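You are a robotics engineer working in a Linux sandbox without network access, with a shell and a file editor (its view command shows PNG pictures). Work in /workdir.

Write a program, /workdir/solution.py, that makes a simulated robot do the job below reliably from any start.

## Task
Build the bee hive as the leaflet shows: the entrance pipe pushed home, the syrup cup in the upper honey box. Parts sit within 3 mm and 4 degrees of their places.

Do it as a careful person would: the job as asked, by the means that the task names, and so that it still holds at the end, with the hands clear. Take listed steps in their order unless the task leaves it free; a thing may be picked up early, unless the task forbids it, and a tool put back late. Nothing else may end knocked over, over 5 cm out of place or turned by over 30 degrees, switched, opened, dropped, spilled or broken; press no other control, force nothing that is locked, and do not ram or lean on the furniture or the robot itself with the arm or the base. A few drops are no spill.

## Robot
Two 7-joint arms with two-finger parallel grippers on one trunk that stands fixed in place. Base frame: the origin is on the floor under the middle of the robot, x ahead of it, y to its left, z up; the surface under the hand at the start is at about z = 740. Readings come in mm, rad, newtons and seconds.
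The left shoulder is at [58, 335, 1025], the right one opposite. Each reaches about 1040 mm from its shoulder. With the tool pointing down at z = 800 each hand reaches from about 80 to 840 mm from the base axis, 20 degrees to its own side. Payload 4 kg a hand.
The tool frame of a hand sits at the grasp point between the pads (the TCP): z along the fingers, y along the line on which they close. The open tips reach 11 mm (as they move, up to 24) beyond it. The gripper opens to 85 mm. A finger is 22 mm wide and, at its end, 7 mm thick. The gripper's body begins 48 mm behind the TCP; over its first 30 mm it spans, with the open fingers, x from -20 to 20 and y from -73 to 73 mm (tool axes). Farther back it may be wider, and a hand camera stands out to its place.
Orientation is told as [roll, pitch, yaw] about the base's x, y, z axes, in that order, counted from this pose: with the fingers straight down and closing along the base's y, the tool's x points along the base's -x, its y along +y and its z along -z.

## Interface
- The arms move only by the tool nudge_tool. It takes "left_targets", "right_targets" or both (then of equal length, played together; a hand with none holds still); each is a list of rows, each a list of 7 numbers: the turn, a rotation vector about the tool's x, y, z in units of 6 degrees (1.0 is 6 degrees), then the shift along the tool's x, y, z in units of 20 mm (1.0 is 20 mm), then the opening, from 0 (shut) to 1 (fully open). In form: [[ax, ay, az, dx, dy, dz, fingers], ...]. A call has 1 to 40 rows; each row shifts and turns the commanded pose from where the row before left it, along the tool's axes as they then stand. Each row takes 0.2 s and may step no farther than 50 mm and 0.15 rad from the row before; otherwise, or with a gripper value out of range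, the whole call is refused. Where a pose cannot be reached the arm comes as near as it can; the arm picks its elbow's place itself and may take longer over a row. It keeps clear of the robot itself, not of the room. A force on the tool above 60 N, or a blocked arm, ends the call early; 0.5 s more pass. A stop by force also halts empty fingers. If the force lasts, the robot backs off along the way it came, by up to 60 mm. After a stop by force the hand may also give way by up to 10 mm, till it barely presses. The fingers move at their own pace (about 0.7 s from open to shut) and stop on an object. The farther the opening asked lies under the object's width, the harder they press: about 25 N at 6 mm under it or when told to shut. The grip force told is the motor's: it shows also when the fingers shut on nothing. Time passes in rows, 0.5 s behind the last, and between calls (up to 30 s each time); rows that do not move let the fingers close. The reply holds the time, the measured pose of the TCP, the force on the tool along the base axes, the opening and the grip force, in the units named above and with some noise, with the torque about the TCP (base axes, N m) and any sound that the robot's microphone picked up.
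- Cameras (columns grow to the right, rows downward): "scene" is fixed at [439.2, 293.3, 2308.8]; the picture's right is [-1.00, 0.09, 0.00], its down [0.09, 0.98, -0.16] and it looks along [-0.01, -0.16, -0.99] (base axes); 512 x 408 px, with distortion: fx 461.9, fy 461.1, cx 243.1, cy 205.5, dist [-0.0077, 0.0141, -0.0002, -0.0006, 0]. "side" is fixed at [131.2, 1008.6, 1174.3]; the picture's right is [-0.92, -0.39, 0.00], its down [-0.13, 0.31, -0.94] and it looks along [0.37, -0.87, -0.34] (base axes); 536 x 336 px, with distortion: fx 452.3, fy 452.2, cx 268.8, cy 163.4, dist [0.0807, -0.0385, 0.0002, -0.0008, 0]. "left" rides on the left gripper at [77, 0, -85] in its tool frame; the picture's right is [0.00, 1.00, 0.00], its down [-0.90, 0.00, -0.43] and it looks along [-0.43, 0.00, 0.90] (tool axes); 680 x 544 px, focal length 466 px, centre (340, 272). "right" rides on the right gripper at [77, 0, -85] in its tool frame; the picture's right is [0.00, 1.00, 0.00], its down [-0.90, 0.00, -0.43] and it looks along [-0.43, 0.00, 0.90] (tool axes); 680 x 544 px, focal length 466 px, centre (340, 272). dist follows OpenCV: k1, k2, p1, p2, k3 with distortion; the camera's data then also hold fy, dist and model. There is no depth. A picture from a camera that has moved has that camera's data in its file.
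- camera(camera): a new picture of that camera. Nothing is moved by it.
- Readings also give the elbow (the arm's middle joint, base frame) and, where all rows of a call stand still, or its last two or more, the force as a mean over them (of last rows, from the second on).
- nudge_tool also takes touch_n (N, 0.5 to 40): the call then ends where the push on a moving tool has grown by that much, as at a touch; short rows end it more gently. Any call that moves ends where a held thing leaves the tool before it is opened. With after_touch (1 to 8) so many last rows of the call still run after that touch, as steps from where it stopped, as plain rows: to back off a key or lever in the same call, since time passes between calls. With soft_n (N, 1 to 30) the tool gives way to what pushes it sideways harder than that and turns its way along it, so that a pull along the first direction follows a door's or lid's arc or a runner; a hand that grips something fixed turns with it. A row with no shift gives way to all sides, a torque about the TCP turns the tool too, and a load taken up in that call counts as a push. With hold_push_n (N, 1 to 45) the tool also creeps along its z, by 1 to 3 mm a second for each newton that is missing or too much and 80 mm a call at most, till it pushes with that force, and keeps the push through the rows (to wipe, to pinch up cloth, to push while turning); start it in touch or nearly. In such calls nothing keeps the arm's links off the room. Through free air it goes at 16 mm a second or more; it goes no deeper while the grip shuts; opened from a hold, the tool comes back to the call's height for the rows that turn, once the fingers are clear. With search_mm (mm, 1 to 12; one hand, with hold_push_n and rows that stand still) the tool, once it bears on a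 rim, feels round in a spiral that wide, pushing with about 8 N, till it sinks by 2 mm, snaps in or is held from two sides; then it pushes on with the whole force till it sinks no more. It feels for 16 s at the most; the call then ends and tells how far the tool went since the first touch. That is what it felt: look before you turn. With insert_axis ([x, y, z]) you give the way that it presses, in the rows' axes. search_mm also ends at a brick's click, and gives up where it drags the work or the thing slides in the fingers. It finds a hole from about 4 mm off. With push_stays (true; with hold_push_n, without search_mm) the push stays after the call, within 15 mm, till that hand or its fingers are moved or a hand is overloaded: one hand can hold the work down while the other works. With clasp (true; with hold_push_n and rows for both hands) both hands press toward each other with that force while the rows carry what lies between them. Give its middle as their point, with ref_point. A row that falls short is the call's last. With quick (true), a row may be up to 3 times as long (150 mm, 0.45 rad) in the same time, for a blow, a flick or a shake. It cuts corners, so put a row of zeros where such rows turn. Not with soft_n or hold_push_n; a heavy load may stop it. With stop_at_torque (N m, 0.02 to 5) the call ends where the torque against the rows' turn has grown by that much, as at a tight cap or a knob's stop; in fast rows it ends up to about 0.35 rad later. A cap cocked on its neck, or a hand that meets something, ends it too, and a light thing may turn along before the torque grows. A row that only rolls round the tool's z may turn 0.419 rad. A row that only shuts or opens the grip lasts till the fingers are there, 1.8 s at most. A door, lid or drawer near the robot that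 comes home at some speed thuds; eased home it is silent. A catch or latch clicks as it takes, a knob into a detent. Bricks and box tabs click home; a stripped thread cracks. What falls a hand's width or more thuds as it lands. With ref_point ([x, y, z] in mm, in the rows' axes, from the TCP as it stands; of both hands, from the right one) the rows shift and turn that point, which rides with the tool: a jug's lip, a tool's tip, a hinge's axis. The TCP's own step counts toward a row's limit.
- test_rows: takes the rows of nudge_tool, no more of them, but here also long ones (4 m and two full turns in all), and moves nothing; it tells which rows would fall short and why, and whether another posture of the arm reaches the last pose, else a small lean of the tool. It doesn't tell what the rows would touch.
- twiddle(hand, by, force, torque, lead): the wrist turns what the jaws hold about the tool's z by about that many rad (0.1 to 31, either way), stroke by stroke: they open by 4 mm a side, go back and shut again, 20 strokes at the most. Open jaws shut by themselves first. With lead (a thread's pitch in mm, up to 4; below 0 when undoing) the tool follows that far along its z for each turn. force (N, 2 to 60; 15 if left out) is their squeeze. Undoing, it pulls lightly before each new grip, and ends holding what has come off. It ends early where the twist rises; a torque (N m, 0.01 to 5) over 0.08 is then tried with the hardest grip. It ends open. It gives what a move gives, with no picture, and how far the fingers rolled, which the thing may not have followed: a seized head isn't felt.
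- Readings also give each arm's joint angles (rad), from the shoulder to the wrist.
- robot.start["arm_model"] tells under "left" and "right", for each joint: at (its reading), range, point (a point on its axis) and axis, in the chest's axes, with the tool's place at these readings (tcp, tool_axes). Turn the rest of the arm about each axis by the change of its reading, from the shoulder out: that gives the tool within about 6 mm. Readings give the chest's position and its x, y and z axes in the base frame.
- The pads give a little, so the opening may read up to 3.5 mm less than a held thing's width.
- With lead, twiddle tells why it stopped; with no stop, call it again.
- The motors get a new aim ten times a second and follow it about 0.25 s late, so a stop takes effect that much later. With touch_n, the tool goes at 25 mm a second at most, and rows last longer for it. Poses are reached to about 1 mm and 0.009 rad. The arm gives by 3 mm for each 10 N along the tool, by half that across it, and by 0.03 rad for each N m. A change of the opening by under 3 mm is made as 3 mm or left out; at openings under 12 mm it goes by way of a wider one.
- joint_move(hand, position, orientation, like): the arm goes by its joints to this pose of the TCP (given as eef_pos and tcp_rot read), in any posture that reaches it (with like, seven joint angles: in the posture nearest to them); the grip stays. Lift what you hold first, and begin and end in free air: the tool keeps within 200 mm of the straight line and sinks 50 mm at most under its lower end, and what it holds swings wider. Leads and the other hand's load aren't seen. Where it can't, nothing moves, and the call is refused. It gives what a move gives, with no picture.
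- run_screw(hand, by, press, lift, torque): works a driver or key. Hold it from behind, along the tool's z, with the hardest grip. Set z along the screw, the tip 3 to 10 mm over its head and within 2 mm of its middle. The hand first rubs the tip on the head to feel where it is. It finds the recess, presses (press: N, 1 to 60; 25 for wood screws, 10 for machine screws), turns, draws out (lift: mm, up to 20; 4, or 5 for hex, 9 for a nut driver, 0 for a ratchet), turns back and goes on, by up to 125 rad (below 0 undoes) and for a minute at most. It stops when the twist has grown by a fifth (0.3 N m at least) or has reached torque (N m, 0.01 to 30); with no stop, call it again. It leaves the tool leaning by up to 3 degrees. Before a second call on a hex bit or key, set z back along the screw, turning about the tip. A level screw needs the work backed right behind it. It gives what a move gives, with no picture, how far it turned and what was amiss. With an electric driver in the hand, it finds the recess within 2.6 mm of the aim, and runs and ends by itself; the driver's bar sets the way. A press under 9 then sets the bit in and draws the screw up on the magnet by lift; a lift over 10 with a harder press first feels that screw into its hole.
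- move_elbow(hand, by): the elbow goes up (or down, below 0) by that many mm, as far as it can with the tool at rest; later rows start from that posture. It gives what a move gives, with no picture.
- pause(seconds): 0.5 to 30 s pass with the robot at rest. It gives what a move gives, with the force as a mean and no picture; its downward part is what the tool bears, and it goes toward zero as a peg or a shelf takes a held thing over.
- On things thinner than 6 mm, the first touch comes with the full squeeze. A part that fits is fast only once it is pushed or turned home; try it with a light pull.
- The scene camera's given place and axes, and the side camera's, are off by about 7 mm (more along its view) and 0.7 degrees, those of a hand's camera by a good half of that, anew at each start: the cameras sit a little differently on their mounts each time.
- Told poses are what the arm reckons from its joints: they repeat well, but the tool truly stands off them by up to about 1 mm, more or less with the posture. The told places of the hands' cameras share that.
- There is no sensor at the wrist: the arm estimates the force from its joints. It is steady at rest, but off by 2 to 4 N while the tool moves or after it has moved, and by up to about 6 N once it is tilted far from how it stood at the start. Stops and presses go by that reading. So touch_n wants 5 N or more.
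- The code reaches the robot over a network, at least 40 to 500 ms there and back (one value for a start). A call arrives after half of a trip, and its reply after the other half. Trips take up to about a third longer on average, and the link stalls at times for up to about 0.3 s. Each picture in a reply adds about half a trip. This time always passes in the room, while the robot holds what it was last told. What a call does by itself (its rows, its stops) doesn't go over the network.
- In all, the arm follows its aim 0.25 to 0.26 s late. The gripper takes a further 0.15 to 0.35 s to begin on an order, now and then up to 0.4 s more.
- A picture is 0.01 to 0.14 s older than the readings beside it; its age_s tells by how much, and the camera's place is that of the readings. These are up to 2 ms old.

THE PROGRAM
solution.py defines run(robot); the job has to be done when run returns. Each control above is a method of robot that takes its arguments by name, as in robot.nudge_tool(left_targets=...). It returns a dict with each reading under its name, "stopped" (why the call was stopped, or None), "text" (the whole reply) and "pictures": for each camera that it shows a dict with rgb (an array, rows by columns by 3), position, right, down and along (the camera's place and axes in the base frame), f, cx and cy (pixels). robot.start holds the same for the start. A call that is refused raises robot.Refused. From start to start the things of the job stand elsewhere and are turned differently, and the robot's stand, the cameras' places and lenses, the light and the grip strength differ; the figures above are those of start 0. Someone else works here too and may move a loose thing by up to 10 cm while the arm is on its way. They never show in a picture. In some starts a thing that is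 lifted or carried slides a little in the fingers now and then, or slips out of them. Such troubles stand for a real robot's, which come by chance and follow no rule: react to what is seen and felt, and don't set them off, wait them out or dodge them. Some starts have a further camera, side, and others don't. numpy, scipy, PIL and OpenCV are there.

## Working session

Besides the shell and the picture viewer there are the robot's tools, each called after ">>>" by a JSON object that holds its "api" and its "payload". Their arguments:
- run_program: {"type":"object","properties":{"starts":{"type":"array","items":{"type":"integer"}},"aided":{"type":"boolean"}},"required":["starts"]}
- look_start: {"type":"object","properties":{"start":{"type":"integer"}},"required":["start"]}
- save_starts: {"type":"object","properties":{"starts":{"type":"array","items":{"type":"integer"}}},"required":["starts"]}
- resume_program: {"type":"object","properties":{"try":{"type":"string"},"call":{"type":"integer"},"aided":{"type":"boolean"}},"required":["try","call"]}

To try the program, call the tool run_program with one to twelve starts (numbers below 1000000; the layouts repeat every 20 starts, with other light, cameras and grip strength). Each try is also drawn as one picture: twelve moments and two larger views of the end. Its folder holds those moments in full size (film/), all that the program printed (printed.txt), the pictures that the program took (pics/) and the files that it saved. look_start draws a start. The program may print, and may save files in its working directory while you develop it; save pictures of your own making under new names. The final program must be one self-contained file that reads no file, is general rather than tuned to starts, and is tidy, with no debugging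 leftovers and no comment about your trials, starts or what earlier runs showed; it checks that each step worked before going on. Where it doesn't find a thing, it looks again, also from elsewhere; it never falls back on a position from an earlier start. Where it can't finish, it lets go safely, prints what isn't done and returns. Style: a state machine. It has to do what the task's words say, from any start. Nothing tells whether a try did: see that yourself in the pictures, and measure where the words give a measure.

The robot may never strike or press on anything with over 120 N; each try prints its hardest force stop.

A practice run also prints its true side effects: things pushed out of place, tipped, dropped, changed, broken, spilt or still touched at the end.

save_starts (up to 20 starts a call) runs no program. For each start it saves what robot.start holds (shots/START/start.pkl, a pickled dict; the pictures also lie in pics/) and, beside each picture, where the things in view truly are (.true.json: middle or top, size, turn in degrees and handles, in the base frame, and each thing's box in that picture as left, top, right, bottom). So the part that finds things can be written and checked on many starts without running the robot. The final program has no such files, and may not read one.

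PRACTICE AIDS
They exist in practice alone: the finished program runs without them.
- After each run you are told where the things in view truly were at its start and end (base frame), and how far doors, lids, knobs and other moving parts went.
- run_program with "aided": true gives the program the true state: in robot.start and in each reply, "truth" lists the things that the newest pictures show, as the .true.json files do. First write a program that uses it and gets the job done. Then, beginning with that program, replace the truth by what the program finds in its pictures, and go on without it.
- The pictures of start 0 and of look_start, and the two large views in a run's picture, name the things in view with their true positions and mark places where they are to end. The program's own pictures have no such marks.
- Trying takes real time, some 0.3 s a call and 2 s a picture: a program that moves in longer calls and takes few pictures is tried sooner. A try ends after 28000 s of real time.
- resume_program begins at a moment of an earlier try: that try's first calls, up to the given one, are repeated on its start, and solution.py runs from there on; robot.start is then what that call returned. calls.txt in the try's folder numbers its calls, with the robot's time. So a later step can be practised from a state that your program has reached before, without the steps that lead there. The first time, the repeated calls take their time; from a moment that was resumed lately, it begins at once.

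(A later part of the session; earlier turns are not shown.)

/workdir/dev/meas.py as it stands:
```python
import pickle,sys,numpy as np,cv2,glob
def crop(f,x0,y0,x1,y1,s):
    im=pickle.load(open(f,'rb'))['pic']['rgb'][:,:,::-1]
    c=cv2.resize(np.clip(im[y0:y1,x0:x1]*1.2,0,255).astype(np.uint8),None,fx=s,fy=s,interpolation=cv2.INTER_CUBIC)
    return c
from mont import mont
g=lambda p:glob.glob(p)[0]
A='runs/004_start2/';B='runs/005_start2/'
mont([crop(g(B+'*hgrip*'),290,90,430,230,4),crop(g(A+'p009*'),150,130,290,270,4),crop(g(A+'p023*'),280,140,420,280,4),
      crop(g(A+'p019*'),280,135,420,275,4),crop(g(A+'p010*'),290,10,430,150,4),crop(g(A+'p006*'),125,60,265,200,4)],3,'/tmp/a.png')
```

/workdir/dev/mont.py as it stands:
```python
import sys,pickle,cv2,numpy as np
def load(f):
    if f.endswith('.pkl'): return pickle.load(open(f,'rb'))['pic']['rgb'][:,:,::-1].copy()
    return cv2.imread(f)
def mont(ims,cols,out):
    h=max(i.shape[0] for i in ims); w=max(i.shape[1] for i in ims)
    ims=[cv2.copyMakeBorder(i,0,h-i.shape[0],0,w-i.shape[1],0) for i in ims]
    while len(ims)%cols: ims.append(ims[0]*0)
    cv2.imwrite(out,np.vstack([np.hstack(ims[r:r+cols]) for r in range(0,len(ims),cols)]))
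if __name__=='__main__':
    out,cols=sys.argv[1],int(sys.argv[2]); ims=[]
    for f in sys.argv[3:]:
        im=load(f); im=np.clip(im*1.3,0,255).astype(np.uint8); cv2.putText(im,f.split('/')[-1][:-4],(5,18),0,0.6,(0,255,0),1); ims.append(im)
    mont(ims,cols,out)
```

View /tmp/a.png

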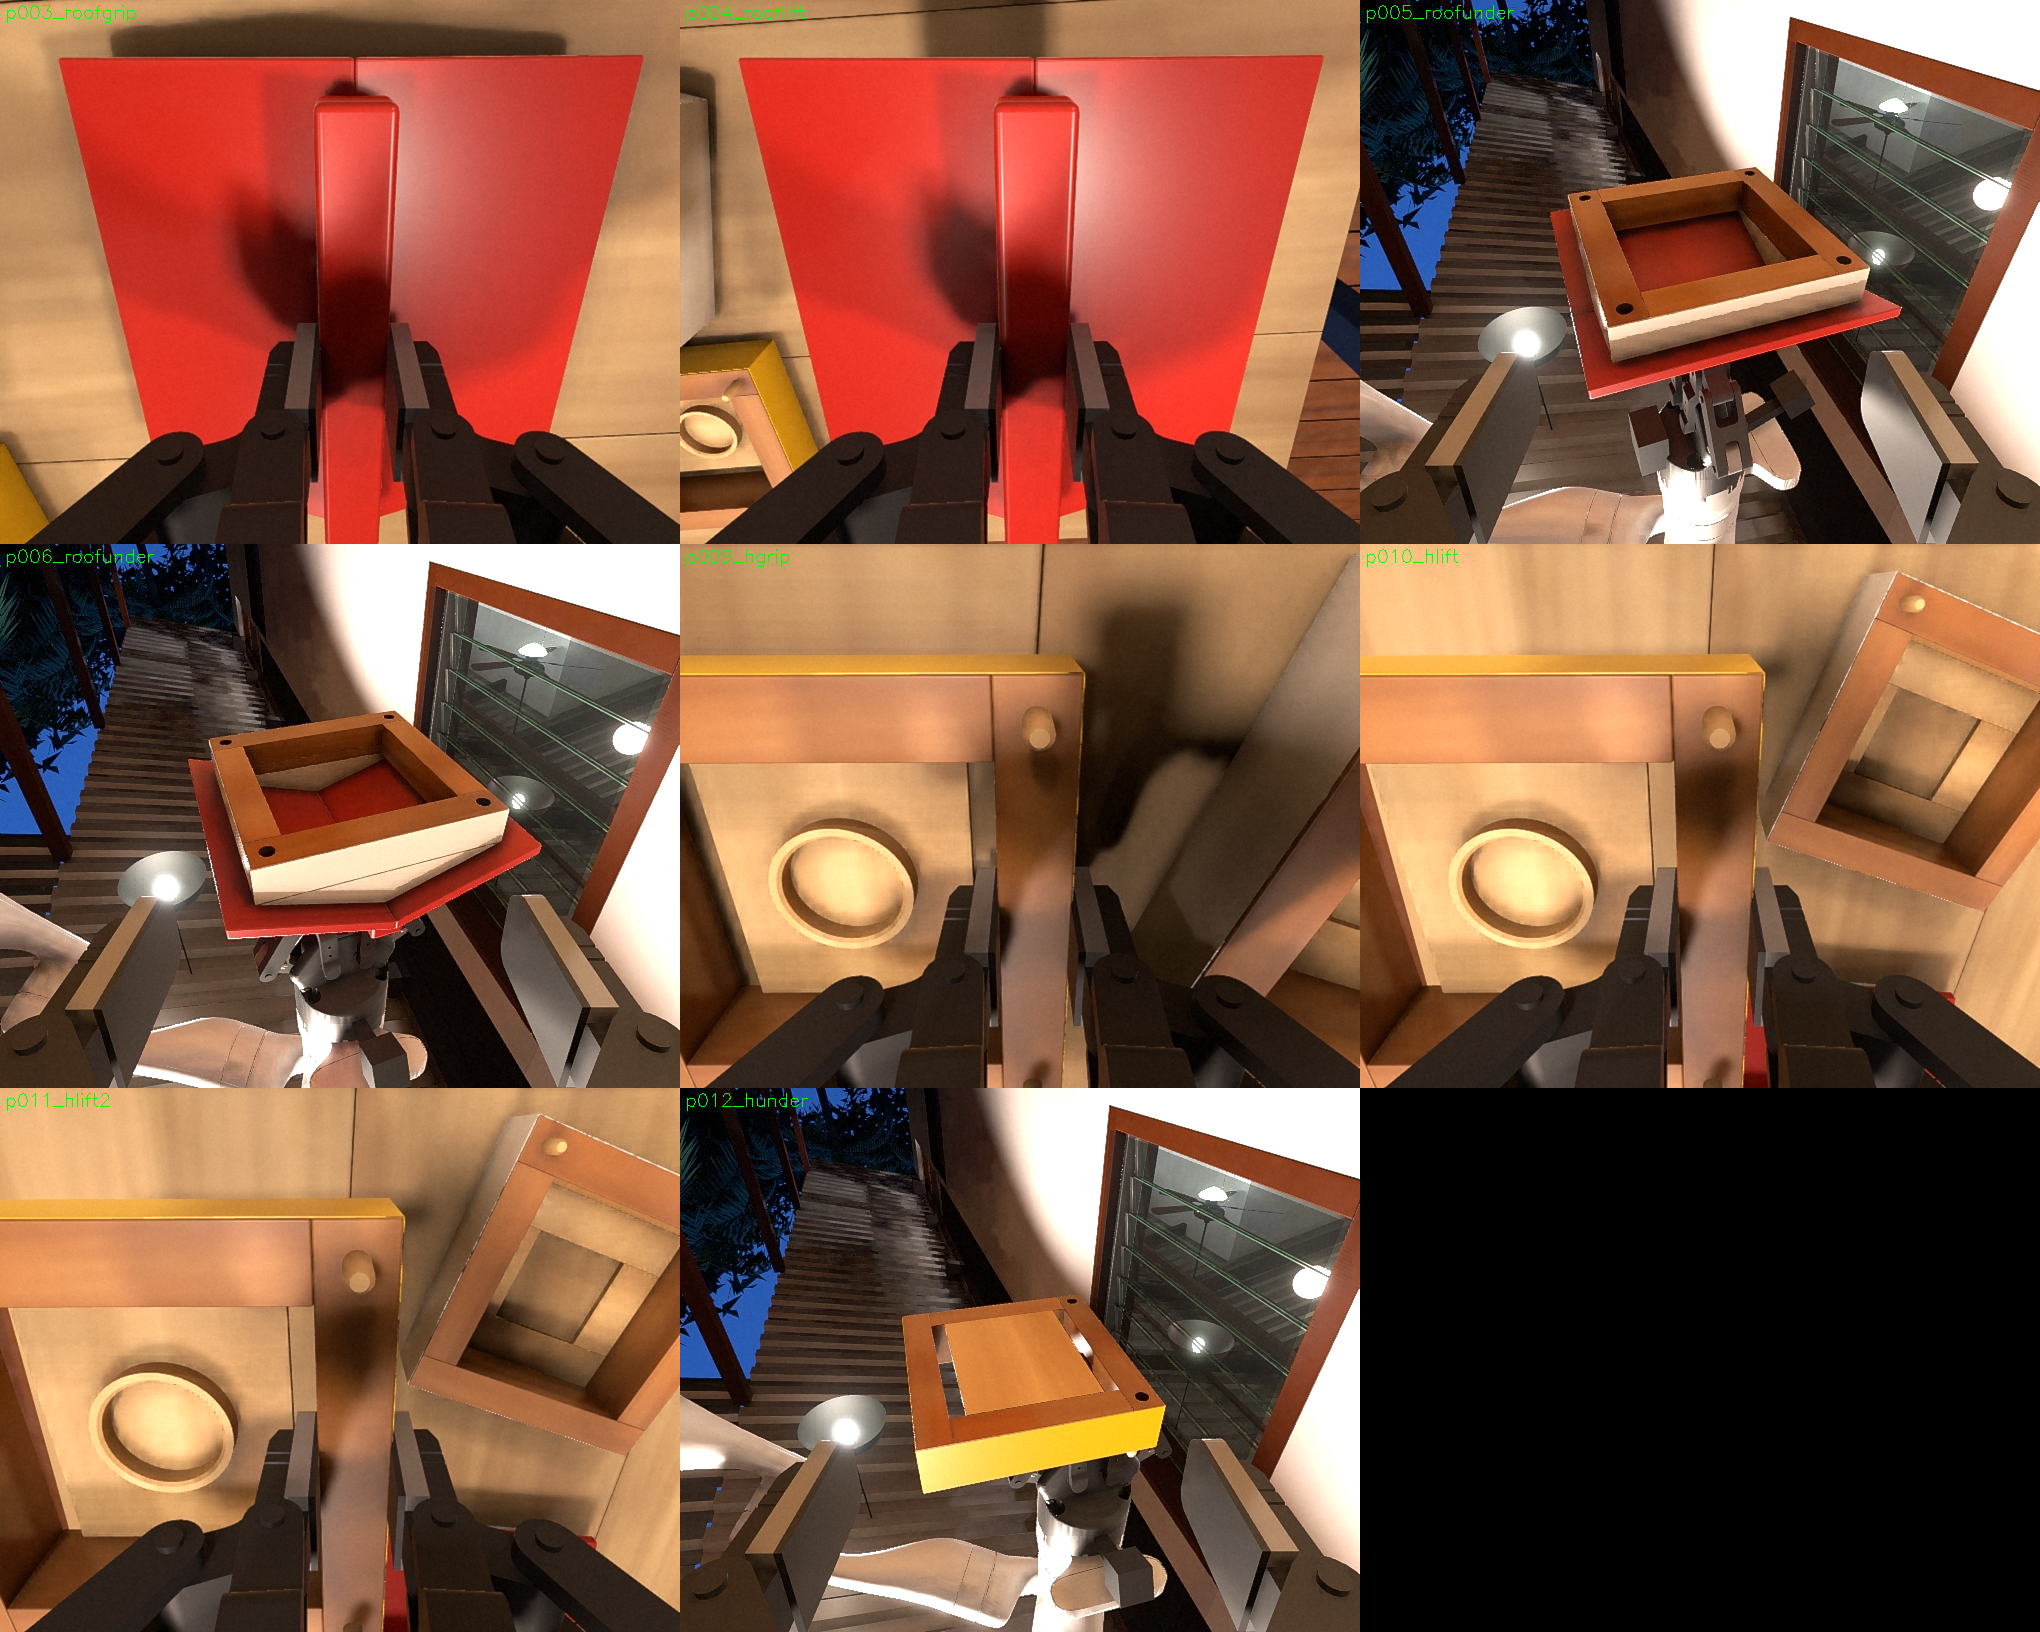

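```bash
cd /workdir; python3 dev/meas.py && cp /tmp/a.png /tmp/z.png
```

```text
(no output)
```

View /tmp/z.png

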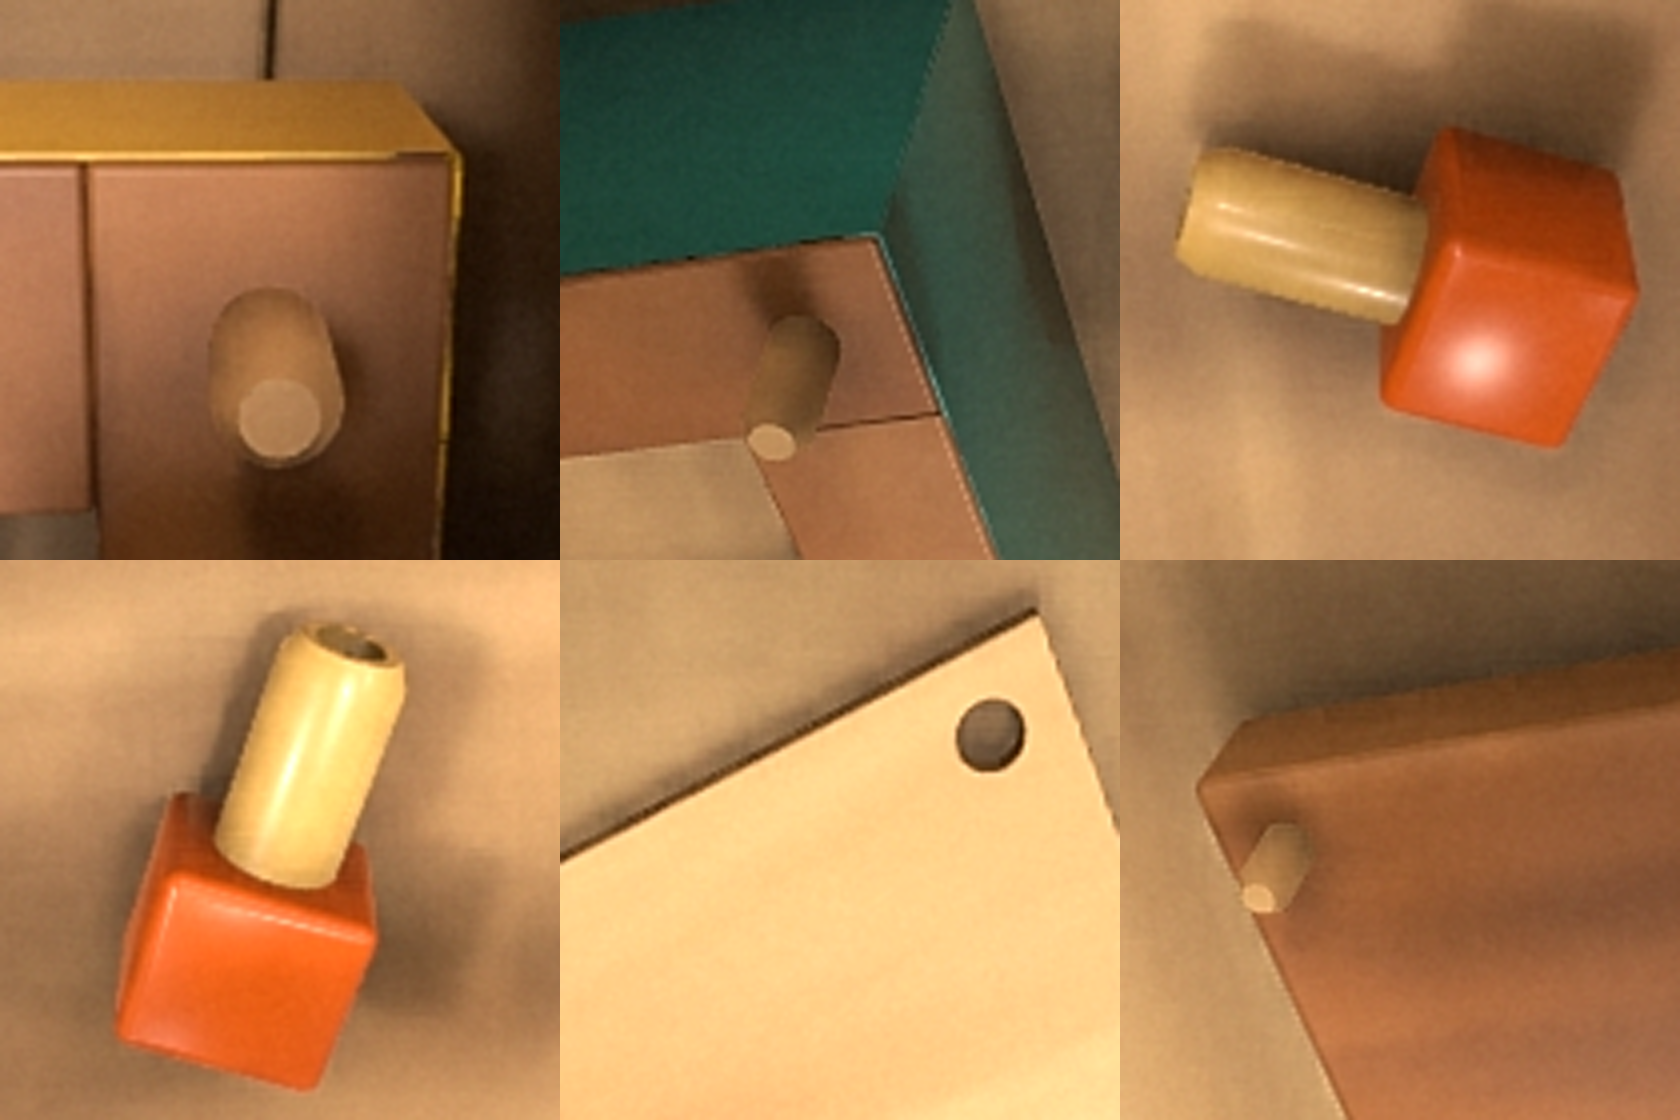

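```bash
mkdir -p /workdir/src; cd /workdir; cat > src/a_geom.py <<'EOF'
"""Builds the bee hive as its leaflet shows.

Lengths are in mm and angles in rad. A pose is a 4 x 4 matrix. A part's frame has its origin in the
middle of its underside, z up and y toward the back of the hive, where the pegs are.
"""
import itertools

import cv2
import numpy as np
from scipy import ndimage, optimize
from scipy.spatial.transform import Rotation

DEG = np.pi / 180
X, Y, Z = np.eye(3)
HANDS = ("left", "right")
TABLE_Z = 740.0


# ---------------------------------------------------------------- poses

def pose(position=(0, 0, 0), rotation=np.eye(3)):
    matrix = np.eye(4)
    matrix[:3, :3], matrix[:3, 3] = rotation, position
    return matrix


def shift(x=0.0, y=0.0, z=0.0):
    return pose((x, y, z))


def turn(vector):
    return pose(rotation=Rotation.from_rotvec(vector).as_matrix())


def upright(x, y, z, yaw):
    return shift(x, y, z) @ turn(yaw * Z)


def inverse(matrix):
    return pose(-matrix[:3, :3].T @ matrix[:3, 3], matrix[:3, :3].T)


def carry(matrix, points):
    return np.asarray(points, float) @ matrix[:3, :3].T + matrix[:3, 3]


def nudged(matrix, step):
    """The pose shifted by step[:3] and turned by step[3:], both in its own axes."""
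    return matrix @ pose(step[:3], Rotation.from_rotvec(step[3:]).as_matrix())


def step_between(first, second):
    """The step for which nudged(first, step) is second."""
    change = inverse(first) @ second
    return np.concatenate([change[:3, 3], Rotation.from_matrix(change[:3, :3]).as_rotvec()])


def yaw_of(matrix):
    return np.arctan2(matrix[1, 0] - matrix[0, 1], matrix[0, 0] + matrix[1, 1])


def tilt_of(matrix):
    return np.arccos(np.clip(matrix[2, 2], -1, 1))


def wrap(angle):
    return (angle + np.pi) % (2 * np.pi) - np.pi


def unit(vectors):
    return vectors / np.maximum(np.linalg.norm(vectors, axis=-1, keepdims=True), 1e-9)


def norm(vector):
    return float(np.linalg.norm(vector))


EOF
cat > dev/shapes_p.py <<'EOF'
# ---------------------------------------------------------------- shapes

class Shape:
    """A rigid thing: convex solids that hide and collide, edges to be found, and coloured spots."""

    def __init__(self):
        self.solids, self.edge_rows, self.spot_rows = [], [], []

    def solid(self, corners):
        hull = ConvexHull(np.asarray(corners, float))
        planes = np.unique(np.round(hull.equations, 5), axis=0)
        self.solids.append((planes[:, :3], -planes[:, 3], hull.points[hull.vertices]))

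    def block(self, xs, ys, zs):
        self.solid(list(itertools.product(xs, ys, zs)))

    def rod(self, start, end, radius, sides=10):
        start, end = np.array(start, float), np.array(end, float)
        ring = circle(end - start, radius, sides)[0]
        self.solid(np.vstack([start + ring, end + ring]))

    def edge(self, start, end, radius=0.0, facing=(0, 0, 0), tag=0, pitch=4.0, margin=2.0, count=None):
        """A straight edge, or with a radius the outline of a rod or of a rounding that faces one way."""
        start, end = np.array(start, float), np.array(end, float)
        length, along = norm(end - start), unit(end - start)
        facing = unit(np.array(facing, float))
        count = count or max(2, int(round(round(length, -1) / pitch)))
        for distance in np.linspace(margin, length - margin, count):
            for side in ((radius, -radius) if radius else (0.0,)):
                self.edge_rows.append([*(start + distance * along), *along, side, *facing, tag])

    def loop(self, corners, **options):
        for start, end in zip(corners, np.roll(corners, -1, axis=0)):
            self.edge(start, end, **options)

    def round_edge(self, middle, axis, radius, count, tag=0):
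        for offset, along in zip(*circle(axis, radius, count)):
            self.edge_rows.append([*(np.array(middle) + offset), *along, 0, 0, 0, 0, tag])

    def rounded_block(self, xs, ys, zs, radius, pitch=4.0):
        low, high = np.array([xs, ys, zs], float).T
        self.block(*np.array([low + 0.45 * radius, high - 0.45 * radius]).T)
        for axis in range(3):
            for signs in itertools.product((-1, 1), repeat=2):
                facing = np.insert(np.array(signs, float), axis, 0)
                start = np.where(facing > 0, high - radius, low + radius)
                end = np.where(facing == 0, high - radius, start)
                self.edge(start, end, radius, facing, pitch=pitch, margin=1.0)

    def done(self):
        self.edges = np.array(self.edge_rows).reshape(-1, 11)
        return self


def circle(axis, radius, count):
    """Offsets and tangents of points round an axis."""
    axis = unit(np.array(axis, float))
    first = unit(np.cross(axis, X if abs(axis[0]) < 0.9 else Y))
    angles = (np.arange(count)[:, None] + 0.5) * 2 * np.pi / count
    offsets = np.cos(angles) * first + np.sin(angles) * np.cross(axis, first)
    return radius * offsets, np.cross(axis, offsets)


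def square(half, z):
    return np.array([(-half, -half, z), (half, -half, z), (half, half, z), (-half, half, z)], float)


P = dict(half=65.2, inner=47.0, peg=56.0, pegr=3.0, pegh=13.0, tipr=1.7, hfloor=22.0, hnest=50.0, hbrood=40.0, hhoney=32.0,
         plate=3.0, ringo=20.5, ringi=17.7, ringh=9.0, broodhole=25.0, fhalf=65.0, ffront=100.0, fr=2.0, holez=22.0, holer=7.2,
         cupr=17.0, cupi=14.0, cuph=24.0, chalf=65.0, cth=2.0, choler=3.8, knobr=11.0, knobh=20.0,
         rx=80.0, ry=78.0, eave=20.0, apex=48.0, barw=9.0, barl=70.0, barh=64.0, barr=2.0, rth=4.0,
         headw=12.0, headl=11.0, headr=2.0, stemr=7.0, steml=36.0, stemtip=5.5)
PEG, KEY = 1, 2


def add_pegs(shape, top):
    for x in (-P['peg'], P['peg']):
        shape.rod((x, P['peg'], top), (x, P['peg'], top + P['pegh'] - 2), P['pegr'] - 0.3, 8)
        shape.edge((x, P['peg'], top), (x, P['peg'], top + P['pegh'] - 3), P['pegr'], tag=PEG, margin=1.5, count=3)
        shape.round_edge((x, P['peg'], top + P['pegh']), Z, P['tipr'], 6, tag=PEG)


def floor_shape():
    shape = Shape()
    shape.rounded_block((-P['fhalf'], P['fhalf']), (-P['ffront'], P['fhalf']), (0, P['hfloor']), P['fr'])
    add_pegs(shape, P['hfloor'])
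    return shape.done()


def box_shape(kind):
    shape, height, half, inner = Shape(), P['h' + kind], P['half'], P['inner']
    for side in (-1, 1):
        shape.block((-half, half), (side * inner, side * half), (0, height))
        shape.block((side * inner, side * half), (-half, half), (0, height))
    for size, z in ((half, height), (inner, height), (half, 0), (inner, 0 if kind == "nest" else P['plate'])):
        if kind == 'honey' and z == P['plate']:
            for x in (-inner, inner):
                shape.edge((x, -36, z), (x, 36, z))
        else:
            shape.loop(square(size, z))
    for corner in square(half, 0):
        shape.edge(corner, corner + height * Z)
    add_pegs(shape, height)
    if kind == "nest":
        for y in (-half, -inner):
            shape.round_edge((0, y, P['holez']), Y, P['holer'], 12, tag=KEY)
    if kind == "brood":
        shape.loop(square(P['broodhole'], P['plate']), tag=KEY)
    if kind == "honey":
        for radius in (P['ringi'], P['ringo']):
            shape.round_edge((0, 0, P['ringh']), Z, radius, 24, tag=KEY)
    return shape.done()


def cup_shape():
    shape = Shape()
    shape.rod((0, 0, 0), (0, 0, P['cuph']), P['cupr'] - 0.2, 16)
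    shape.edge((0, 0, 0), (0, 0, P['cuph']), P['cupr'], count=6)
    for radius, z in ((P['cupr'], P['cuph']), (P['cupi'], P['cuph']), (P['cupr'], 0)):
        shape.round_edge((0, 0, z), Z, radius, 32)
    return shape.done()


def cover_shape():
    shape, half = Shape(), P['chalf']
    shape.block((-half, half), (-half, half), (0, P['cth']))
    shape.loop(square(half, P['cth']))
    for x in (-P['peg'], P['peg']):
        shape.round_edge((x, P['peg'], P['cth']), Z, P['choler'], 12, tag=PEG)
    shape.rod((0, 0, P['cth']), (0, 0, P['knobh'] - 0.5), P['knobr'] - 0.3, 16)
    shape.edge((0, 0, P['cth']), (0, 0, P['knobh'] - 2), P['knobr'], tag=KEY, count=4)
    shape.round_edge((0, 0, P['cth']), Z, P['knobr'], 20, tag=KEY)
    return shape.done()


def roof_shape():
    shape, rx, ry, eave, apex = Shape(), P['rx'], P['ry'], P['eave'], P['apex']
    shape.block((-65, 65), (-65, 65), (0, eave))
    shape.solid([(x, y, z) for y in (-ry, ry) for x, z in ((-rx, eave), (rx, eave), (0, apex), (2 - rx, eave - P['rth']), (rx - 2, eave - P['rth']))])
    for sx in (-1, 1):
        shape.edge((sx * rx, -ry, eave), (sx * rx, ry, eave))
        for y in (-ry, ry):
            shape.edge((sx * rx, y, eave), (0, y, apex), count=20)
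    shape.rounded_block((-P['barw'], P['barw']), (-P['barl'], P['barl']), (40, P['barh']), P['barr'])
    return shape.done()


def pipe_shape():
    shape, w, l = Shape(), P['headw'], P['headl']
    shape.rounded_block((-w, w), (-l, l), (0, 2 * w), P['headr'], pitch=3.0)
    shape.rod((0, l, w), (0, P['steml'] - 1, w), P['stemr'] - 0.3, 12)
    shape.edge((0, l, w), (0, P['steml'] - 3, w), P['stemr'], tag=KEY, count=10)
    shape.round_edge((0, P['steml'], w), Y, P['stemtip'], 12, tag=KEY)
    shape.round_edge((0, l, w), Y, P['stemr'], 12, tag=KEY)
    return shape.done()


def make(kind):
    return box_shape(kind) if kind in ('nest', 'brood', 'honey') else globals()[kind + '_shape']()


def finger_reach(gap):
    """How far the finger tips stand beyond the TCP."""
    return 57.15 * np.sqrt(1 - (gap / 114.3 - 0.096) ** 2) - 32.6


def gripper_shape(gap, margin=0.0):
    shape, tip, face, m = Shape(), finger_reach(gap), gap / 2, margin
    for s in (-1, 1):
        shape.block((-11 - m, 11 + m), (s * (face - m), s * (face + 7.5 + m)), (tip - 38 - m, tip + m))
        shape.solid([(x, s * y, z) for x in (-8.5 - m, 8.5 + m) for y, z in
                     ((face + 5, tip), (face + 12.5 + m, tip + m), (face + 22 + m, tip - 38), (face + 5, tip - 38))])
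        shape.solid([(x, s * y, z) for x in (-20 - m, 20 + m) for y, z in
                     ((face + 5 - m, tip - 37 + m), (face + 34 + m, tip - 37 + m), (min(face + 62, 75) + m, -60), (0, -60), (0, -90), (70, -90))])
    return shape.done()


EOF
cat > src/c_fit.py <<'EOF'
# ---------------------------------------------------------------- pictures

class View:
    """A picture with its camera's pose (x right, y down, z along the view)."""

    def __init__(self, picture, mount=np.zeros(6)):
        axes = np.array([picture["right"], picture["down"], picture["along"]], float).T
        self.told = pose(picture["position"], Rotation.from_matrix(axes).as_matrix())
        self.camera = nudged(self.told, mount)
        self.focus = np.array([picture["f"], picture.get("fy", picture["f"])])
        self.middle = np.array([picture["cx"], picture["cy"]]) - 0.5
        self.radial = np.array(picture.get("dist", np.zeros(5)))[:2]
        self.rgb = np.asarray(picture["rgb"], np.float32)
        self.size = np.array(self.rgb.shape[1::-1])
        self.hiders = []
        opponent = np.array([[1 / 3, 1 / 3, 1 / 3], [1.2, -1.2, 0], [0.3, 0.6, -0.9]], np.float32)
        self.channels = cv2.GaussianBlur(self.rgb, (0, 0), 0.7) @ opponent.T

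    def project(self, points):
        local = carry(inverse(self.camera), points)
        flat = local[..., :2] / np.maximum(local[..., 2:], 1e-3)
        spread = np.minimum((flat ** 2).sum(-1, keepdims=True), 2.0)
        return flat * (1 + self.radial[0] * spread + self.radial[1] * spread ** 2) * self.focus + self.middle

    def shows(self, points, bodies, border=3):
        """Which points lie in the picture with none of the (shape, pose) bodies in front."""
        pixels = self.project(points)
        shown = ((pixels >= border) & (pixels < self.size - 1 - border)).all(-1)
        shown[shown] = ~hidden(points[shown], self.camera[:3, 3], list(bodies) + self.hiders)
        return shown


def hidden(points, eye, bodies, skin=0.12):
    """Which points have a solid between them and the eye."""
    blocked = np.zeros(len(points), bool)
    for shape, place in bodies:
        back = inverse(place)
        starts = carry(back, points)
        rays = carry(back, eye) - starts
        for normals, offsets, _ in shape.solids:
            room, rate = offsets - skin - starts @ normals.T, rays @ normals.T
            limit = room / np.where(np.abs(rate) < 1e-9, 1e-9, rate)
            enter = np.where(rate < -1e-9, limit, 0).max(1, initial=0)
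            leave = np.where(rate >= -1e-9, limit, 1).min(1, initial=1)
            blocked |= enter < leave
    return blocked


def sample(image, pixels):
    flat = np.asarray(pixels, np.float32).reshape(pixels.shape[0], -1, 2)
    values = cv2.remap(image, flat, None, cv2.INTER_LINEAR, borderMode=cv2.BORDER_REPLICATE)
    return values.reshape(pixels.shape[:-1] + image.shape[2:])


class Outline:
    """The edge points of a shape that a view should show, and how they move with the shape's pose."""

    def __init__(self, view, shape, place, others=(), keep=None):
        rows = shape.edges
        spine, along, radius, facing = rows[:, :3], rows[:, 3:6], rows[:, 6:7], rows[:, 7:10]
        eye = carry(inverse(place), view.camera[:3, 3])
        across = unit(np.cross(along, eye - spine))
        local = spine + radius * across
        if keep is None:
            keep = ~facing.any(1) | ((np.sign(radius) * across * facing).sum(1) > 0.68)
            keep[keep] = view.shows(carry(place, local[keep]), [(shape, place), *others])
        self.keep, self.local, self.tags = keep, local[keep], rows[keep, 10]
        self.pixels = view.project(carry(place, self.local))
        slopes = np.stack([view.project(carry(place, self.local + 0.1 * axis)) - self.pixels
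                           for axis in np.eye(3)], -1) / 0.1
        self.tangents = unit(np.einsum("nij,nj->ni", slopes, along[keep]))
        self.normals = self.tangents[:, ::-1] * (1, -1)
        by_shift = np.einsum("ni,nij->nj", self.normals, slopes)
        self.jacobian = np.hstack([by_shift, np.cross(self.local, by_shift)])
        self.view = view

    def profiles(self, reach):
        """Edge strength across each point, in half pixels from -reach to reach."""
        steps = np.arange(-2 * reach - 1, 2 * reach + 2) / 2
        line = self.pixels[:, None] + steps[:, None] * self.normals[:, None]
        width = np.where(self.tags == PEG, 0.5, 1.5)[:, None, None] * self.tangents[:, None]
        colours = sum(sample(self.view.channels, line + k * width) for k in (-1, 0, 1)) / 3
        level = ndimage.uniform_filter1d(colours[..., 0], 13, axis=1, mode="nearest")[:, 1:-1] + 25
        return np.linalg.norm(colours[:, 2:] - colours[:, :-2], axis=-1) / level

    def crowding(self):
        """Low weight for points that have another edge of the shape right beside them."""
        gaps = self.pixels[None] - self.pixels[:, None]
        sideways = np.abs((gaps * self.normals[:, None]).sum(-1))
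        lengthways = np.abs((gaps * self.tangents[:, None]).sum(-1))
        parallel = np.abs(self.tangents @ self.tangents.T) > 0.95
        apart = np.linalg.norm(self.local[None] - self.local[:, None], axis=-1) > 12
        return np.where((parallel & apart & (sideways < 3) & (lengthways < 5)).any(1), 0.15, 1.0)

    def matches(self, reach):
        """The offset of the best nearby edge from each point, and how clear that edge is (0 to 1)."""
        strength = self.profiles(reach + 1)
        before, here, after = strength[:, :-2], strength[:, 1:-1], strength[:, 2:]
        offsets = (np.arange(here.shape[1]) - (here.shape[1] - 1) / 2) / 2
        worth = np.where((here >= before) & (here > after), here, 0) * np.exp(-(offsets / reach) ** 2)
        best = np.arange(len(worth)), worth.argmax(1)
        bend = np.minimum(before[best] - 2 * here[best] + after[best], -1e-6)
        offset = offsets[best[1]] + np.clip((before[best] - after[best]) / (4 * bend), -0.25, 0.25)
        return offset, np.where(worth[best] > 0, clearness(here[best]), 0)


def clearness(strength):
    return strength ** 2 / (strength ** 2 + 0.03 ** 2)


class Fit:
    """A shape's pose as fitted to a picture, with the share of its edges that were found."""

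    def __init__(self, place, support=0.0, count=0, information=np.zeros((6, 6)), tag_support=(0, 0, 0)):
        self.place, self.support, self.count = place, support, count
        self.information, self.tag_support = information, tag_support


def coarse_step(outline, directions):
    """The mix of the given pose steps (each from -1 to 1) that lays the outline on the most edges."""
    moves = outline.jacobian @ directions.T
    spans = np.percentile(np.abs(moves), 90, axis=0)
    reach = int(min(60, np.abs(moves).sum(1).max() + 2))
    coarseness = max(1.5, (np.prod(2 * spans + 1) / 6000) ** (1 / len(spans)))
    worth = clearness(outline.profiles(reach) / 2)
    worth = ndimage.gaussian_filter1d(worth, 0.8 * coarseness, axis=1)
    grid = np.array(list(itertools.product(
        *[np.linspace(-1, 1, 2 * int(np.ceil(span / coarseness)) + 1) for span in spans])), np.float32)
    columns = np.clip(np.rint(2 * (grid @ moves.T.astype(np.float32) + reach)), 0, 4 * reach).astype(np.int32)
    scores = worth[np.arange(len(moves)), columns] @ outline.crowding()
    return grid[np.argmax(scores * (1 - 0.02 * (grid ** 2).sum(1)))] @ directions


def fit_shape(view, shape, start, spread, search=None, others=()):
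    """Fits a shape's edges to the picture.

    spread holds the expected error of the start pose (six values, or six rows of pose steps);
    search holds the pose steps over which a coarse search is made first.
    """
    spread = np.diag(spread) if np.ndim(spread) == 1 else spread
    prior = np.linalg.inv(spread.T @ spread)
    place, outline = start, Outline(view, shape, start, others)
    if len(outline.pixels) < 12:
        return Fit(start)
    if search is not None:
        place = nudged(place, coarse_step(outline, search))
    keep = None
    for reach, fresh in ((4, True), (3, False), (3, False), (2, True), (2, False), (2, False)):
        outline = Outline(view, shape, place, others, None if fresh else keep)
        if len(outline.pixels) < 12:
            return Fit(start)
        if fresh:
            keep, crowding = outline.keep, outline.crowding()
        offset, clear = outline.matches(reach)
        step, anchor = np.zeros(6), prior @ step_between(place, start)
        for _ in range(4):
            miss = offset - outline.jacobian @ step
            weight = crowding * clear / (1 + (miss / (0.3 * reach)) ** 2) ** 2
            information = outline.jacobian.T * weight @ outline.jacobian
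            step = np.linalg.solve(information + prior, outline.jacobian.T @ (weight * offset) + anchor)
        place = nudged(place, step)
    found = clear * np.exp(-0.5 * (miss / 0.8) ** 2)
    by_tag = [found[outline.tags == tag].sum() / max(4, (outline.tags == tag).sum()) for tag in range(3)]
    return Fit(place, np.average(found, weights=crowding), len(found), information, by_tag)


EOF
cat > dev/vp.py <<'EOF'
import pickle,glob,sys
from scipy.spatial import ConvexHull
exec(open('/workdir/src/a_geom.py').read()); exec(open('/workdir/dev/shapes_p.py').read()); exec(open('/workdir/src/c_fit.py').read())
KIND={'hive floor':'floor','nest box':'nest','brood box':'brood','honey box':'honey','syrup cup':'cup','inner cover':'cover','hive roof':'roof','entrance pipe':'pipe'}
def true_pose(t):
    k=KIND[t['name']]; T=upright(t['centre'][0],t['centre'][1],740 if t['foot_top_z'][0]<742 else t['foot_top_z'][0],t['yaw']*DEG)
    if k=='floor': T=T@shift(0,17.5,0)
    if k=='pipe': T=T@shift(0,-12.5,0)
    return k,T
def tool_of(read,h):
    return pose(read[h+'_eef_pos'],Rotation.from_euler('xyz',read[h+'_tcp_rot']).as_matrix()@np.diag([-1,1,-1.]))
def draw(view,items,s=2,gain=1.2):
    im=cv2.resize(np.clip(view.rgb[:,:,::-1]*gain,0,255).astype(np.uint8),None,fx=s,fy=s,interpolation=cv2.INTER_CUBIC)
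    for sh,T,others in items:
        o=Outline(view,sh,T,others)
        if len(o.pixels)==0: continue
        off,cl=o.matches(2)
        for p,f,c in zip(o.pixels,off,cl):
            cv2.circle(im,tuple(int(round(v)) for v in (p+0.5)*s-0.5),1,(0,255,0) if abs(f)<1 and c>0.3 else (255,0,255),-1)
    return im
def draw_solids(im,view,sh,T,s=1):
    for n,d,c in sh.solids:
        w=carry(T,c); px=view.project(w)
        if (carry(inverse(view.camera),w)[:,2]>1).all():
            cv2.polylines(im,[cv2.convexHull(((px+0.5)*s).astype(np.int32))],True,(255,255,0),1)
EOF
cat > dev/ba0.py <<'EOF'
from vp import *
from mont import mont
import time
fs=sorted(glob.glob('/workdir/runs/004_start2/p*.pkl'))
T0=pickle.load(open(fs[0],'rb'))
truth=[t for t in __import__('json').load(open('/workdir/shots/2/pics/000_scene.true.json'))['things'] if t['name'] in KIND]
ims=[]
S=np.array([[6,0,0,0,0,0],[0,6,0,0,0,0],[0,0,0,0,0,2*DEG]])
for f in fs:
    d=pickle.load(open(f,'rb')); n=int(f.split('/')[-1][1:4]); i=int(f.split('_')[-2]); h='left' if n<=15 else 'right'
    v=View(d['pic']); tool=tool_of(d['read'],h); v.hiders=[(gripper_shape(85,3),tool)]
    t=dict(truth[i])
    if i==1 and n>2: t['centre']=[373,237,0]; t['yaw']=-172
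    k,T=true_pose(t); sh=make(k); t0=time.time()
    r=fit_shape(v,sh,T,[5,5,3,.01,.01,.05],S)
    print(n,h,k,np.round(step_between(T,r.place)*[1,1,1,57.3,57.3,57.3],1),round(r.support,2),r.count,np.round(r.tag_support,2),round(time.time()-t0,2))
    if n in (7,8,6,10,22,23,26,9,16):
        im=draw(v,[(sh,r.place,[])],2); c=v.project(r.place[:3,3]+[0,0,25])*2; s=130 if k in('pipe','cup') else 330
        im=cv2.getRectSubPix(im,(2*s,2*s),(float(c[0]),float(max(c[1],s)))); ims.append(cv2.resize(im,(560,560),interpolation=cv2.INTER_AREA))
print(step_between(pose(),inverse(tool)@v.told),inverse(tool)@v.told)
mont(ims,3,'/tmp/z.png')
EOF
python3 dev/ba0.py
```

```text
1 left floor [ 0.4  1.4 -1.9  0.1 -0.1  0. ] 0.82 175 [0.84 0.68 0.  ] 0.06
2 left nest [-0.6 -0.5 -1.8  0.2 -0.3  0.6] 0.79 367 [0.81 0.65 0.81] 0.08
3 left honey [-1.2  0.5 -1.5  0.3 -0.3  0.2] 0.79 353 [0.82 0.78 0.58] 0.06
4 left cup [ 1.2 -1.  -0.4 -0.3 -0.4 -0.1] 0.83 93 [0.83 0.   0.  ] 0.01
5 left cover [-1.   0.6  0.1 -0.  -0.3 -0.3] 0.94 171 [0.96 0.93 0.79] 0.02
6 left floor [-1.3 -0.3 -1.  -0.2 -0.4 -0.1] 0.75 176 [0.76 0.71 0.  ] 0.03
7 left nest [-0.2 -1.5 -1.8  0.   0.2  0.6] 0.79 356 [0.8  0.88 0.27] 0.05
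8 left honey [-0.3 -1.  -1.2  0.1  0.1  0.3] 0.79 372 [0.82 0.77 0.61] 0.07
9 left cup [ 0.1  0.5 -0.3  0.2 -0.1  0.1] 0.83 93 [0.83 0.   0.  ] 0.01
10 left cover [-0.  -1.1  0.2  0.1  0.1 -0.4] 0.93 171 [0.96 0.92 0.79] 0.03
11 left floor [-0.2 -1.7 -1.8 -0.1  0.3 -0.2] 0.81 167 [0.82 0.71 0.  ] 0.03
12 left nest [ 1.5 -0.5 -1.2 -0.1  0.1  0.6] 0.84 377 [0.86 0.86 0.29] 0.07
13 left honey [ 1.1 -0.  -1.  -0.1  0.1  0.2] 0.79 352 [0.81 0.78 0.63] 0.06
14 left cup [-0.9 -0.  -0.1  0.1 -0.  -0. ] 0.74 93 [0.74 0.   0.  ] 0.01
15 left cover [ 1.5 -0.1  0.2 -0.1  0.1 -0.3] 0.94 172 [0.96 0.92 0.85] 0.02
16 right brood [ 1.2  3.7 -4.5  0.3  0.2  0.2] 0.76 401 [0.75 0.79 0.85] 0.08
17 right honey [-3.   2.4 -4.9 -0.4 -0.3  0.2] 0.81 370 [0.85 0.72 0.61] 0.06
18 right roof [ 3.5 -1.2 -1.8  0.1  0.2  0.4] 0.8 240 [0.8 0.  0. ] 0.04
19 right pipe [ 3.6 -0.4 -4.2 -0.1 -0.   0.2] 0.87 77 [0.88 0.   0.86] 0.01
20 right brood [ 4.7 -2.4 -3.6 -0.3 -0.1  0.2] 0.74 398 [0.71 0.7  0.85] 0.08
21 right honey [ 3.5  3.2 -4.1 -0.1  0.5  0.3] 0.73 353 [0.75 0.77 0.58] 0.06
22 right roof [-3.9 -3.2 -3.1  0.   1.6  0.4] 0.81 207 [0.81 0.   0.  ] 0.03
23 right pipe [-1.9 -4.1 -4.2  0.   0.  -0. ] 0.84 76 [0.91 0.   0.77] 0.01
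24 right brood [-0.2 -5.  -4.2 -0.6 -0.1  0.3] 0.78 381 [0.79 0.6  0.85] 0.07
25 right honey [ 4.3 -2.1 -4.1  0.2 -0.   0.3] 0.76 372 [0.78 0.81 0.61] 0.06
26 right roof [-4.3  1.  -1.2  0.2  0.5  0.3] 0.8 200 [0.8 0.  0. ] 0.03
27 right pipe [-4.8  1.  -4.8 -0.   0.   0.1] 0.88 64 [0.93 0.   0.79] 0.01
[ 77.51210377  -0.29232711 -84.43890284  -0.34903141  -0.34936042
   1.54168157] [[ 6.88579312e-04 -9.02471200e-01 -4.30749649e-01  7.75121038e+01]
 [ 9.99999695e-01  7.80470645e-04 -3.66179687e-05 -2.92327108e-01]
 [ 3.69234118e-04 -4.30749492e-01  9.02471462e-01 -8.44389028e+01]
 [ 0.00000000e+00  0.00000000e+00  0.00000000e+00  1.00000000e+00]]
```

```bash
cd /workdir; cat > dev/ba1.py <<'EOF'
from vp import *
from mont import mont
import json
truth=[t for t in json.load(open('/workdir/shots/2/pics/000_scene.true.json'))['things'] if t['name'] in KIND]
objs={i:true_pose(t) for i,t in enumerate(truth)}
t=dict(truth[1]); t['centre']=[373,237,0]; t['yaw']=-172; objs[9]=true_pose(t)
objs={k:list(v) for k,v in objs.items()}
mount={'left':np.zeros(6),'right':np.zeros(6)}
S=np.array([[6,0,0,0,0,0],[0,6,0,0,0,0],[0,0,0,0,0,2*DEG]])
V=[]
for f in sorted(glob.glob('/workdir/runs/004_start2/p*.pkl'))+sorted(glob.glob('/workdir/runs/005_start2/p00[12]*.pkl')):
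    d=pickle.load(open(f,'rb')); n=int(f.split('/')[-1][1:4]); h='left' if n<=15 and '004_' in f.split('/')[-2] else 'right'
    v=View(d['pic']); v.h=h; v.hiders=[(gripper_shape(d['read'][h+'_finger_gap'],3),tool_of(d['read'],h))]; v.n=n
    v.ids=[i for i in objs if i!=(1 if (n>2 and '004_' in f.split('/')[-2]) else 9)]; v.jit=np.zeros(6); V.append(v)
names=[k for k in P if k not in('rth',)]
P0=dict(P)
# first: mounts from single fits
for it in range(2):
    rows={h:[] for h in mount}
    for v in V:
        v.camera=nudged(v.told,mount[v.h])
        for i in v.ids:
            k,T=objs[i]
            if k in('cup','pipe','roof','floor'): continue
            r=fit_shape(v,make(k),T,[5,5,4,.01,.01,.05],S)
            if r.support>.65 and r.count>150: rows[v.h].append((v,i,inverse(v.camera)@r.place))
    for h in mount:
        f=lambda m:np.concatenate([step_between(objs[i][1],nudged(v.told,m)@C)*[1,1,1,50,50,30] for v,i,C in rows[h]])
        mount[h]=optimize.least_squares(f,mount[h],loss='soft_l1',x_scale=[1,1,1,.003,.003,.003]).x
print({h:np.round(m*[1,1,1,57.3,57.3,57.3],2) for h,m in mount.items()})
nP=len(names); oi={i:nP+12+3*j for j,i in enumerate(objs)}; vb=nP+12+3*len(objs); N=vb+6*len(V)
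for it in range(9):
    reach=[6,5,4,3,3,2,2,2,2][it]
    sh={k:make(k) for k in set(KIND.values())}
    dsh={}
    for nm in names:
        P[nm]+=0.05; dsh[nm]={k:make(k) for k in sh}; P[nm]-=0.05
    H=np.zeros((N,N)); g=np.zeros(N); res=[]
    for j,v in enumerate(V):
        v.camera=nudged(nudged(v.told,mount[v.h]),v.jit)
        for i in v.ids:
            k,T=objs[i]; o=Outline(v,sh[k],T,[(sh[objs[q][0]],objs[q][1]) for q in v.ids if q!=i])
            if len(o.pixels)<40: continue
            off,cl=o.matches(reach); w=cl*o.crowding()/(1+(off/(0.3*reach))**2)**2
            J=np.zeros((len(off),N))
            J[:,oi[i]:oi[i]+3]=o.jacobian[:,[0,1,5]]
            C=inverse(v.camera)@T; a=o.jacobian[:,:3]@C[:3,:3].T; Jc=-np.hstack([a,np.cross(carry(C,o.local),a)])
            b=nP+(0 if v.h=='left' else 6); J[:,b:b+6]=Jc; J[:,vb+6*j:vb+6*j+6]=Jc
            for q,nm in enumerate(names):
                s2=dsh[nm][k]
                if s2.edges.shape!=sh[k].edges.shape or np.array_equal(s2.edges,sh[k].edges): continue
                J[:,q]=((Outline(v,s2,T,keep=o.keep).pixels-o.pixels)*o.normals).sum(1)/0.05
            H+=J.T*w@J; g+=J.T@(w*off); res.append(np.average(np.abs(off),weights=w))
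    pr=np.zeros(N); x=np.zeros(N)
    pr[:nP]=1/5**2; x[:nP]=[P[n]-P0[n] for n in names]; pr[vb:]=np.tile(1/np.array([.15,.15,.15,.0005,.0005,.0005])**2,len(V)); x[vb:]=np.concatenate([v.jit for v in V]); pr[nP:vb]=1e-3
    d=np.linalg.solve(H+np.diag(pr),g-pr*x)
    for q,nm in enumerate(names): P[nm]+=d[q]
    mount['left']+=d[nP:nP+6]; mount['right']+=d[nP+6:nP+12]
    for i in objs: e=d[oi[i]:oi[i]+3]; objs[i][1]=nudged(objs[i][1],np.array([e[0],e[1],0,0,0,e[2]]))
    for j,v in enumerate(V): v.jit+=d[vb+6*j:vb+6*j+6]
    print(it,round(np.mean(res),3),end='; ')
print({k:round(float(v),2) for k,v in P.items()})
print({h:np.round(m*[1,1,1,57.3,57.3,57.3],2) for h,m in mount.items()})
print('jit',np.round(np.std([v.jit for v in V],0)*[1,1,1,57.3,57.3,57.3],3))
for i,(k,T) in objs.items(): print(k,np.round(T[:2,3],1),round(yaw_of(T)/DEG,2))
ims=[]
for v,i in ((V[6],9),(V[7],4),(V[5],0),(V[9],6),(V[21],7),(V[22],8),(V[25],7),(V[18],7),(V[15],2)):
    k,T=objs[i]; im=draw(v,[(make(k),T,[])],2); c=v.project(T[:3,3]+[0,0,25])*2; s=130 if k in('pipe','cup') else 350
    if v is V[18]: draw_solids(im,v,*v.hiders[0],2)
    im=cv2.getRectSubPix(im,(2*s,2*s),(float(max(c[0],s)),float(min(max(c[1],s),1088-s)))); ims.append(cv2.resize(im,(600,600),interpolation=cv2.INTER_AREA))
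mont(ims,3,'/tmp/z.png')
EOF
time python3 dev/ba1.py
```

```text
{'left': array([-0.3 , -0.86, -2.24, -0.12,  0.01,  0.21]), 'right': array([-2.95, -0.24, -5.73, -0.17, -0.19,  0.19])}
0 0.657; 1 0.298; 2 0.244; 3 0.214; 4 0.212; 5 0.179; 6 0.176; 7 0.172; 8 0.169; {'half': 65.1, 'inner': 47.05, 'peg': 55.96, 'pegr': 2.98, 'pegh': 13.28, 'tipr': 1.82, 'hfloor': 21.85, 'hnest': 49.19, 'hbrood': 38.95, 'hhoney': 31.12, 'plate': 3.13, 'ringo': 20.48, 'ringi': 17.92, 'ringh': 8.97, 'broodhole': 25.07, 'fhalf': 64.63, 'ffront': 100.26, 'fr': 2.6, 'holez': 23.41, 'holer': 7.35, 'cupr': 17.0, 'cupi': 14.27, 'cuph': 23.51, 'chalf': 64.88, 'cth': 3.17, 'choler': 3.67, 'knobr': 10.67, 'knobh': 20.0, 'rx': 81.07, 'ry': 78.2, 'eave': 19.21, 'apex': 49.37, 'barw': 8.95, 'barl': 70.15, 'barh': 63.59, 'barr': 3.06, 'rth': 4.0, 'headw': 11.73, 'headl': 10.78, 'headr': 1.42, 'stemr': 6.95, 'steml': 36.0, 'stemtip': 4.97}
{'left': array([-0.55, -1.34, -1.25, -0.16,  0.05,  0.22]), 'right': array([-3.19, -0.26, -4.37, -0.14, -0.15,  0.22])}
jit [0.069 0.09  0.087 0.018 0.011 0.011]
floor [448.4  -8.6] -81.22
nest [400.6 165.4] -172.61
brood [ 556.3 -206.7] -14.08
honey [ 389.1 -228.4] -83.98
honey [579.3 220.7] -169.91
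cup [283.  193.6] 31.3
cover [538.9 395.6] -153.48
roof [ 546.6 -446.3] 90.07
pipe [ 384.5 -376. ] 71.81
nest [373.1 236.9] -171.57
real	0m26.871s
user	0m40.918s
sys	0m0.545s
```

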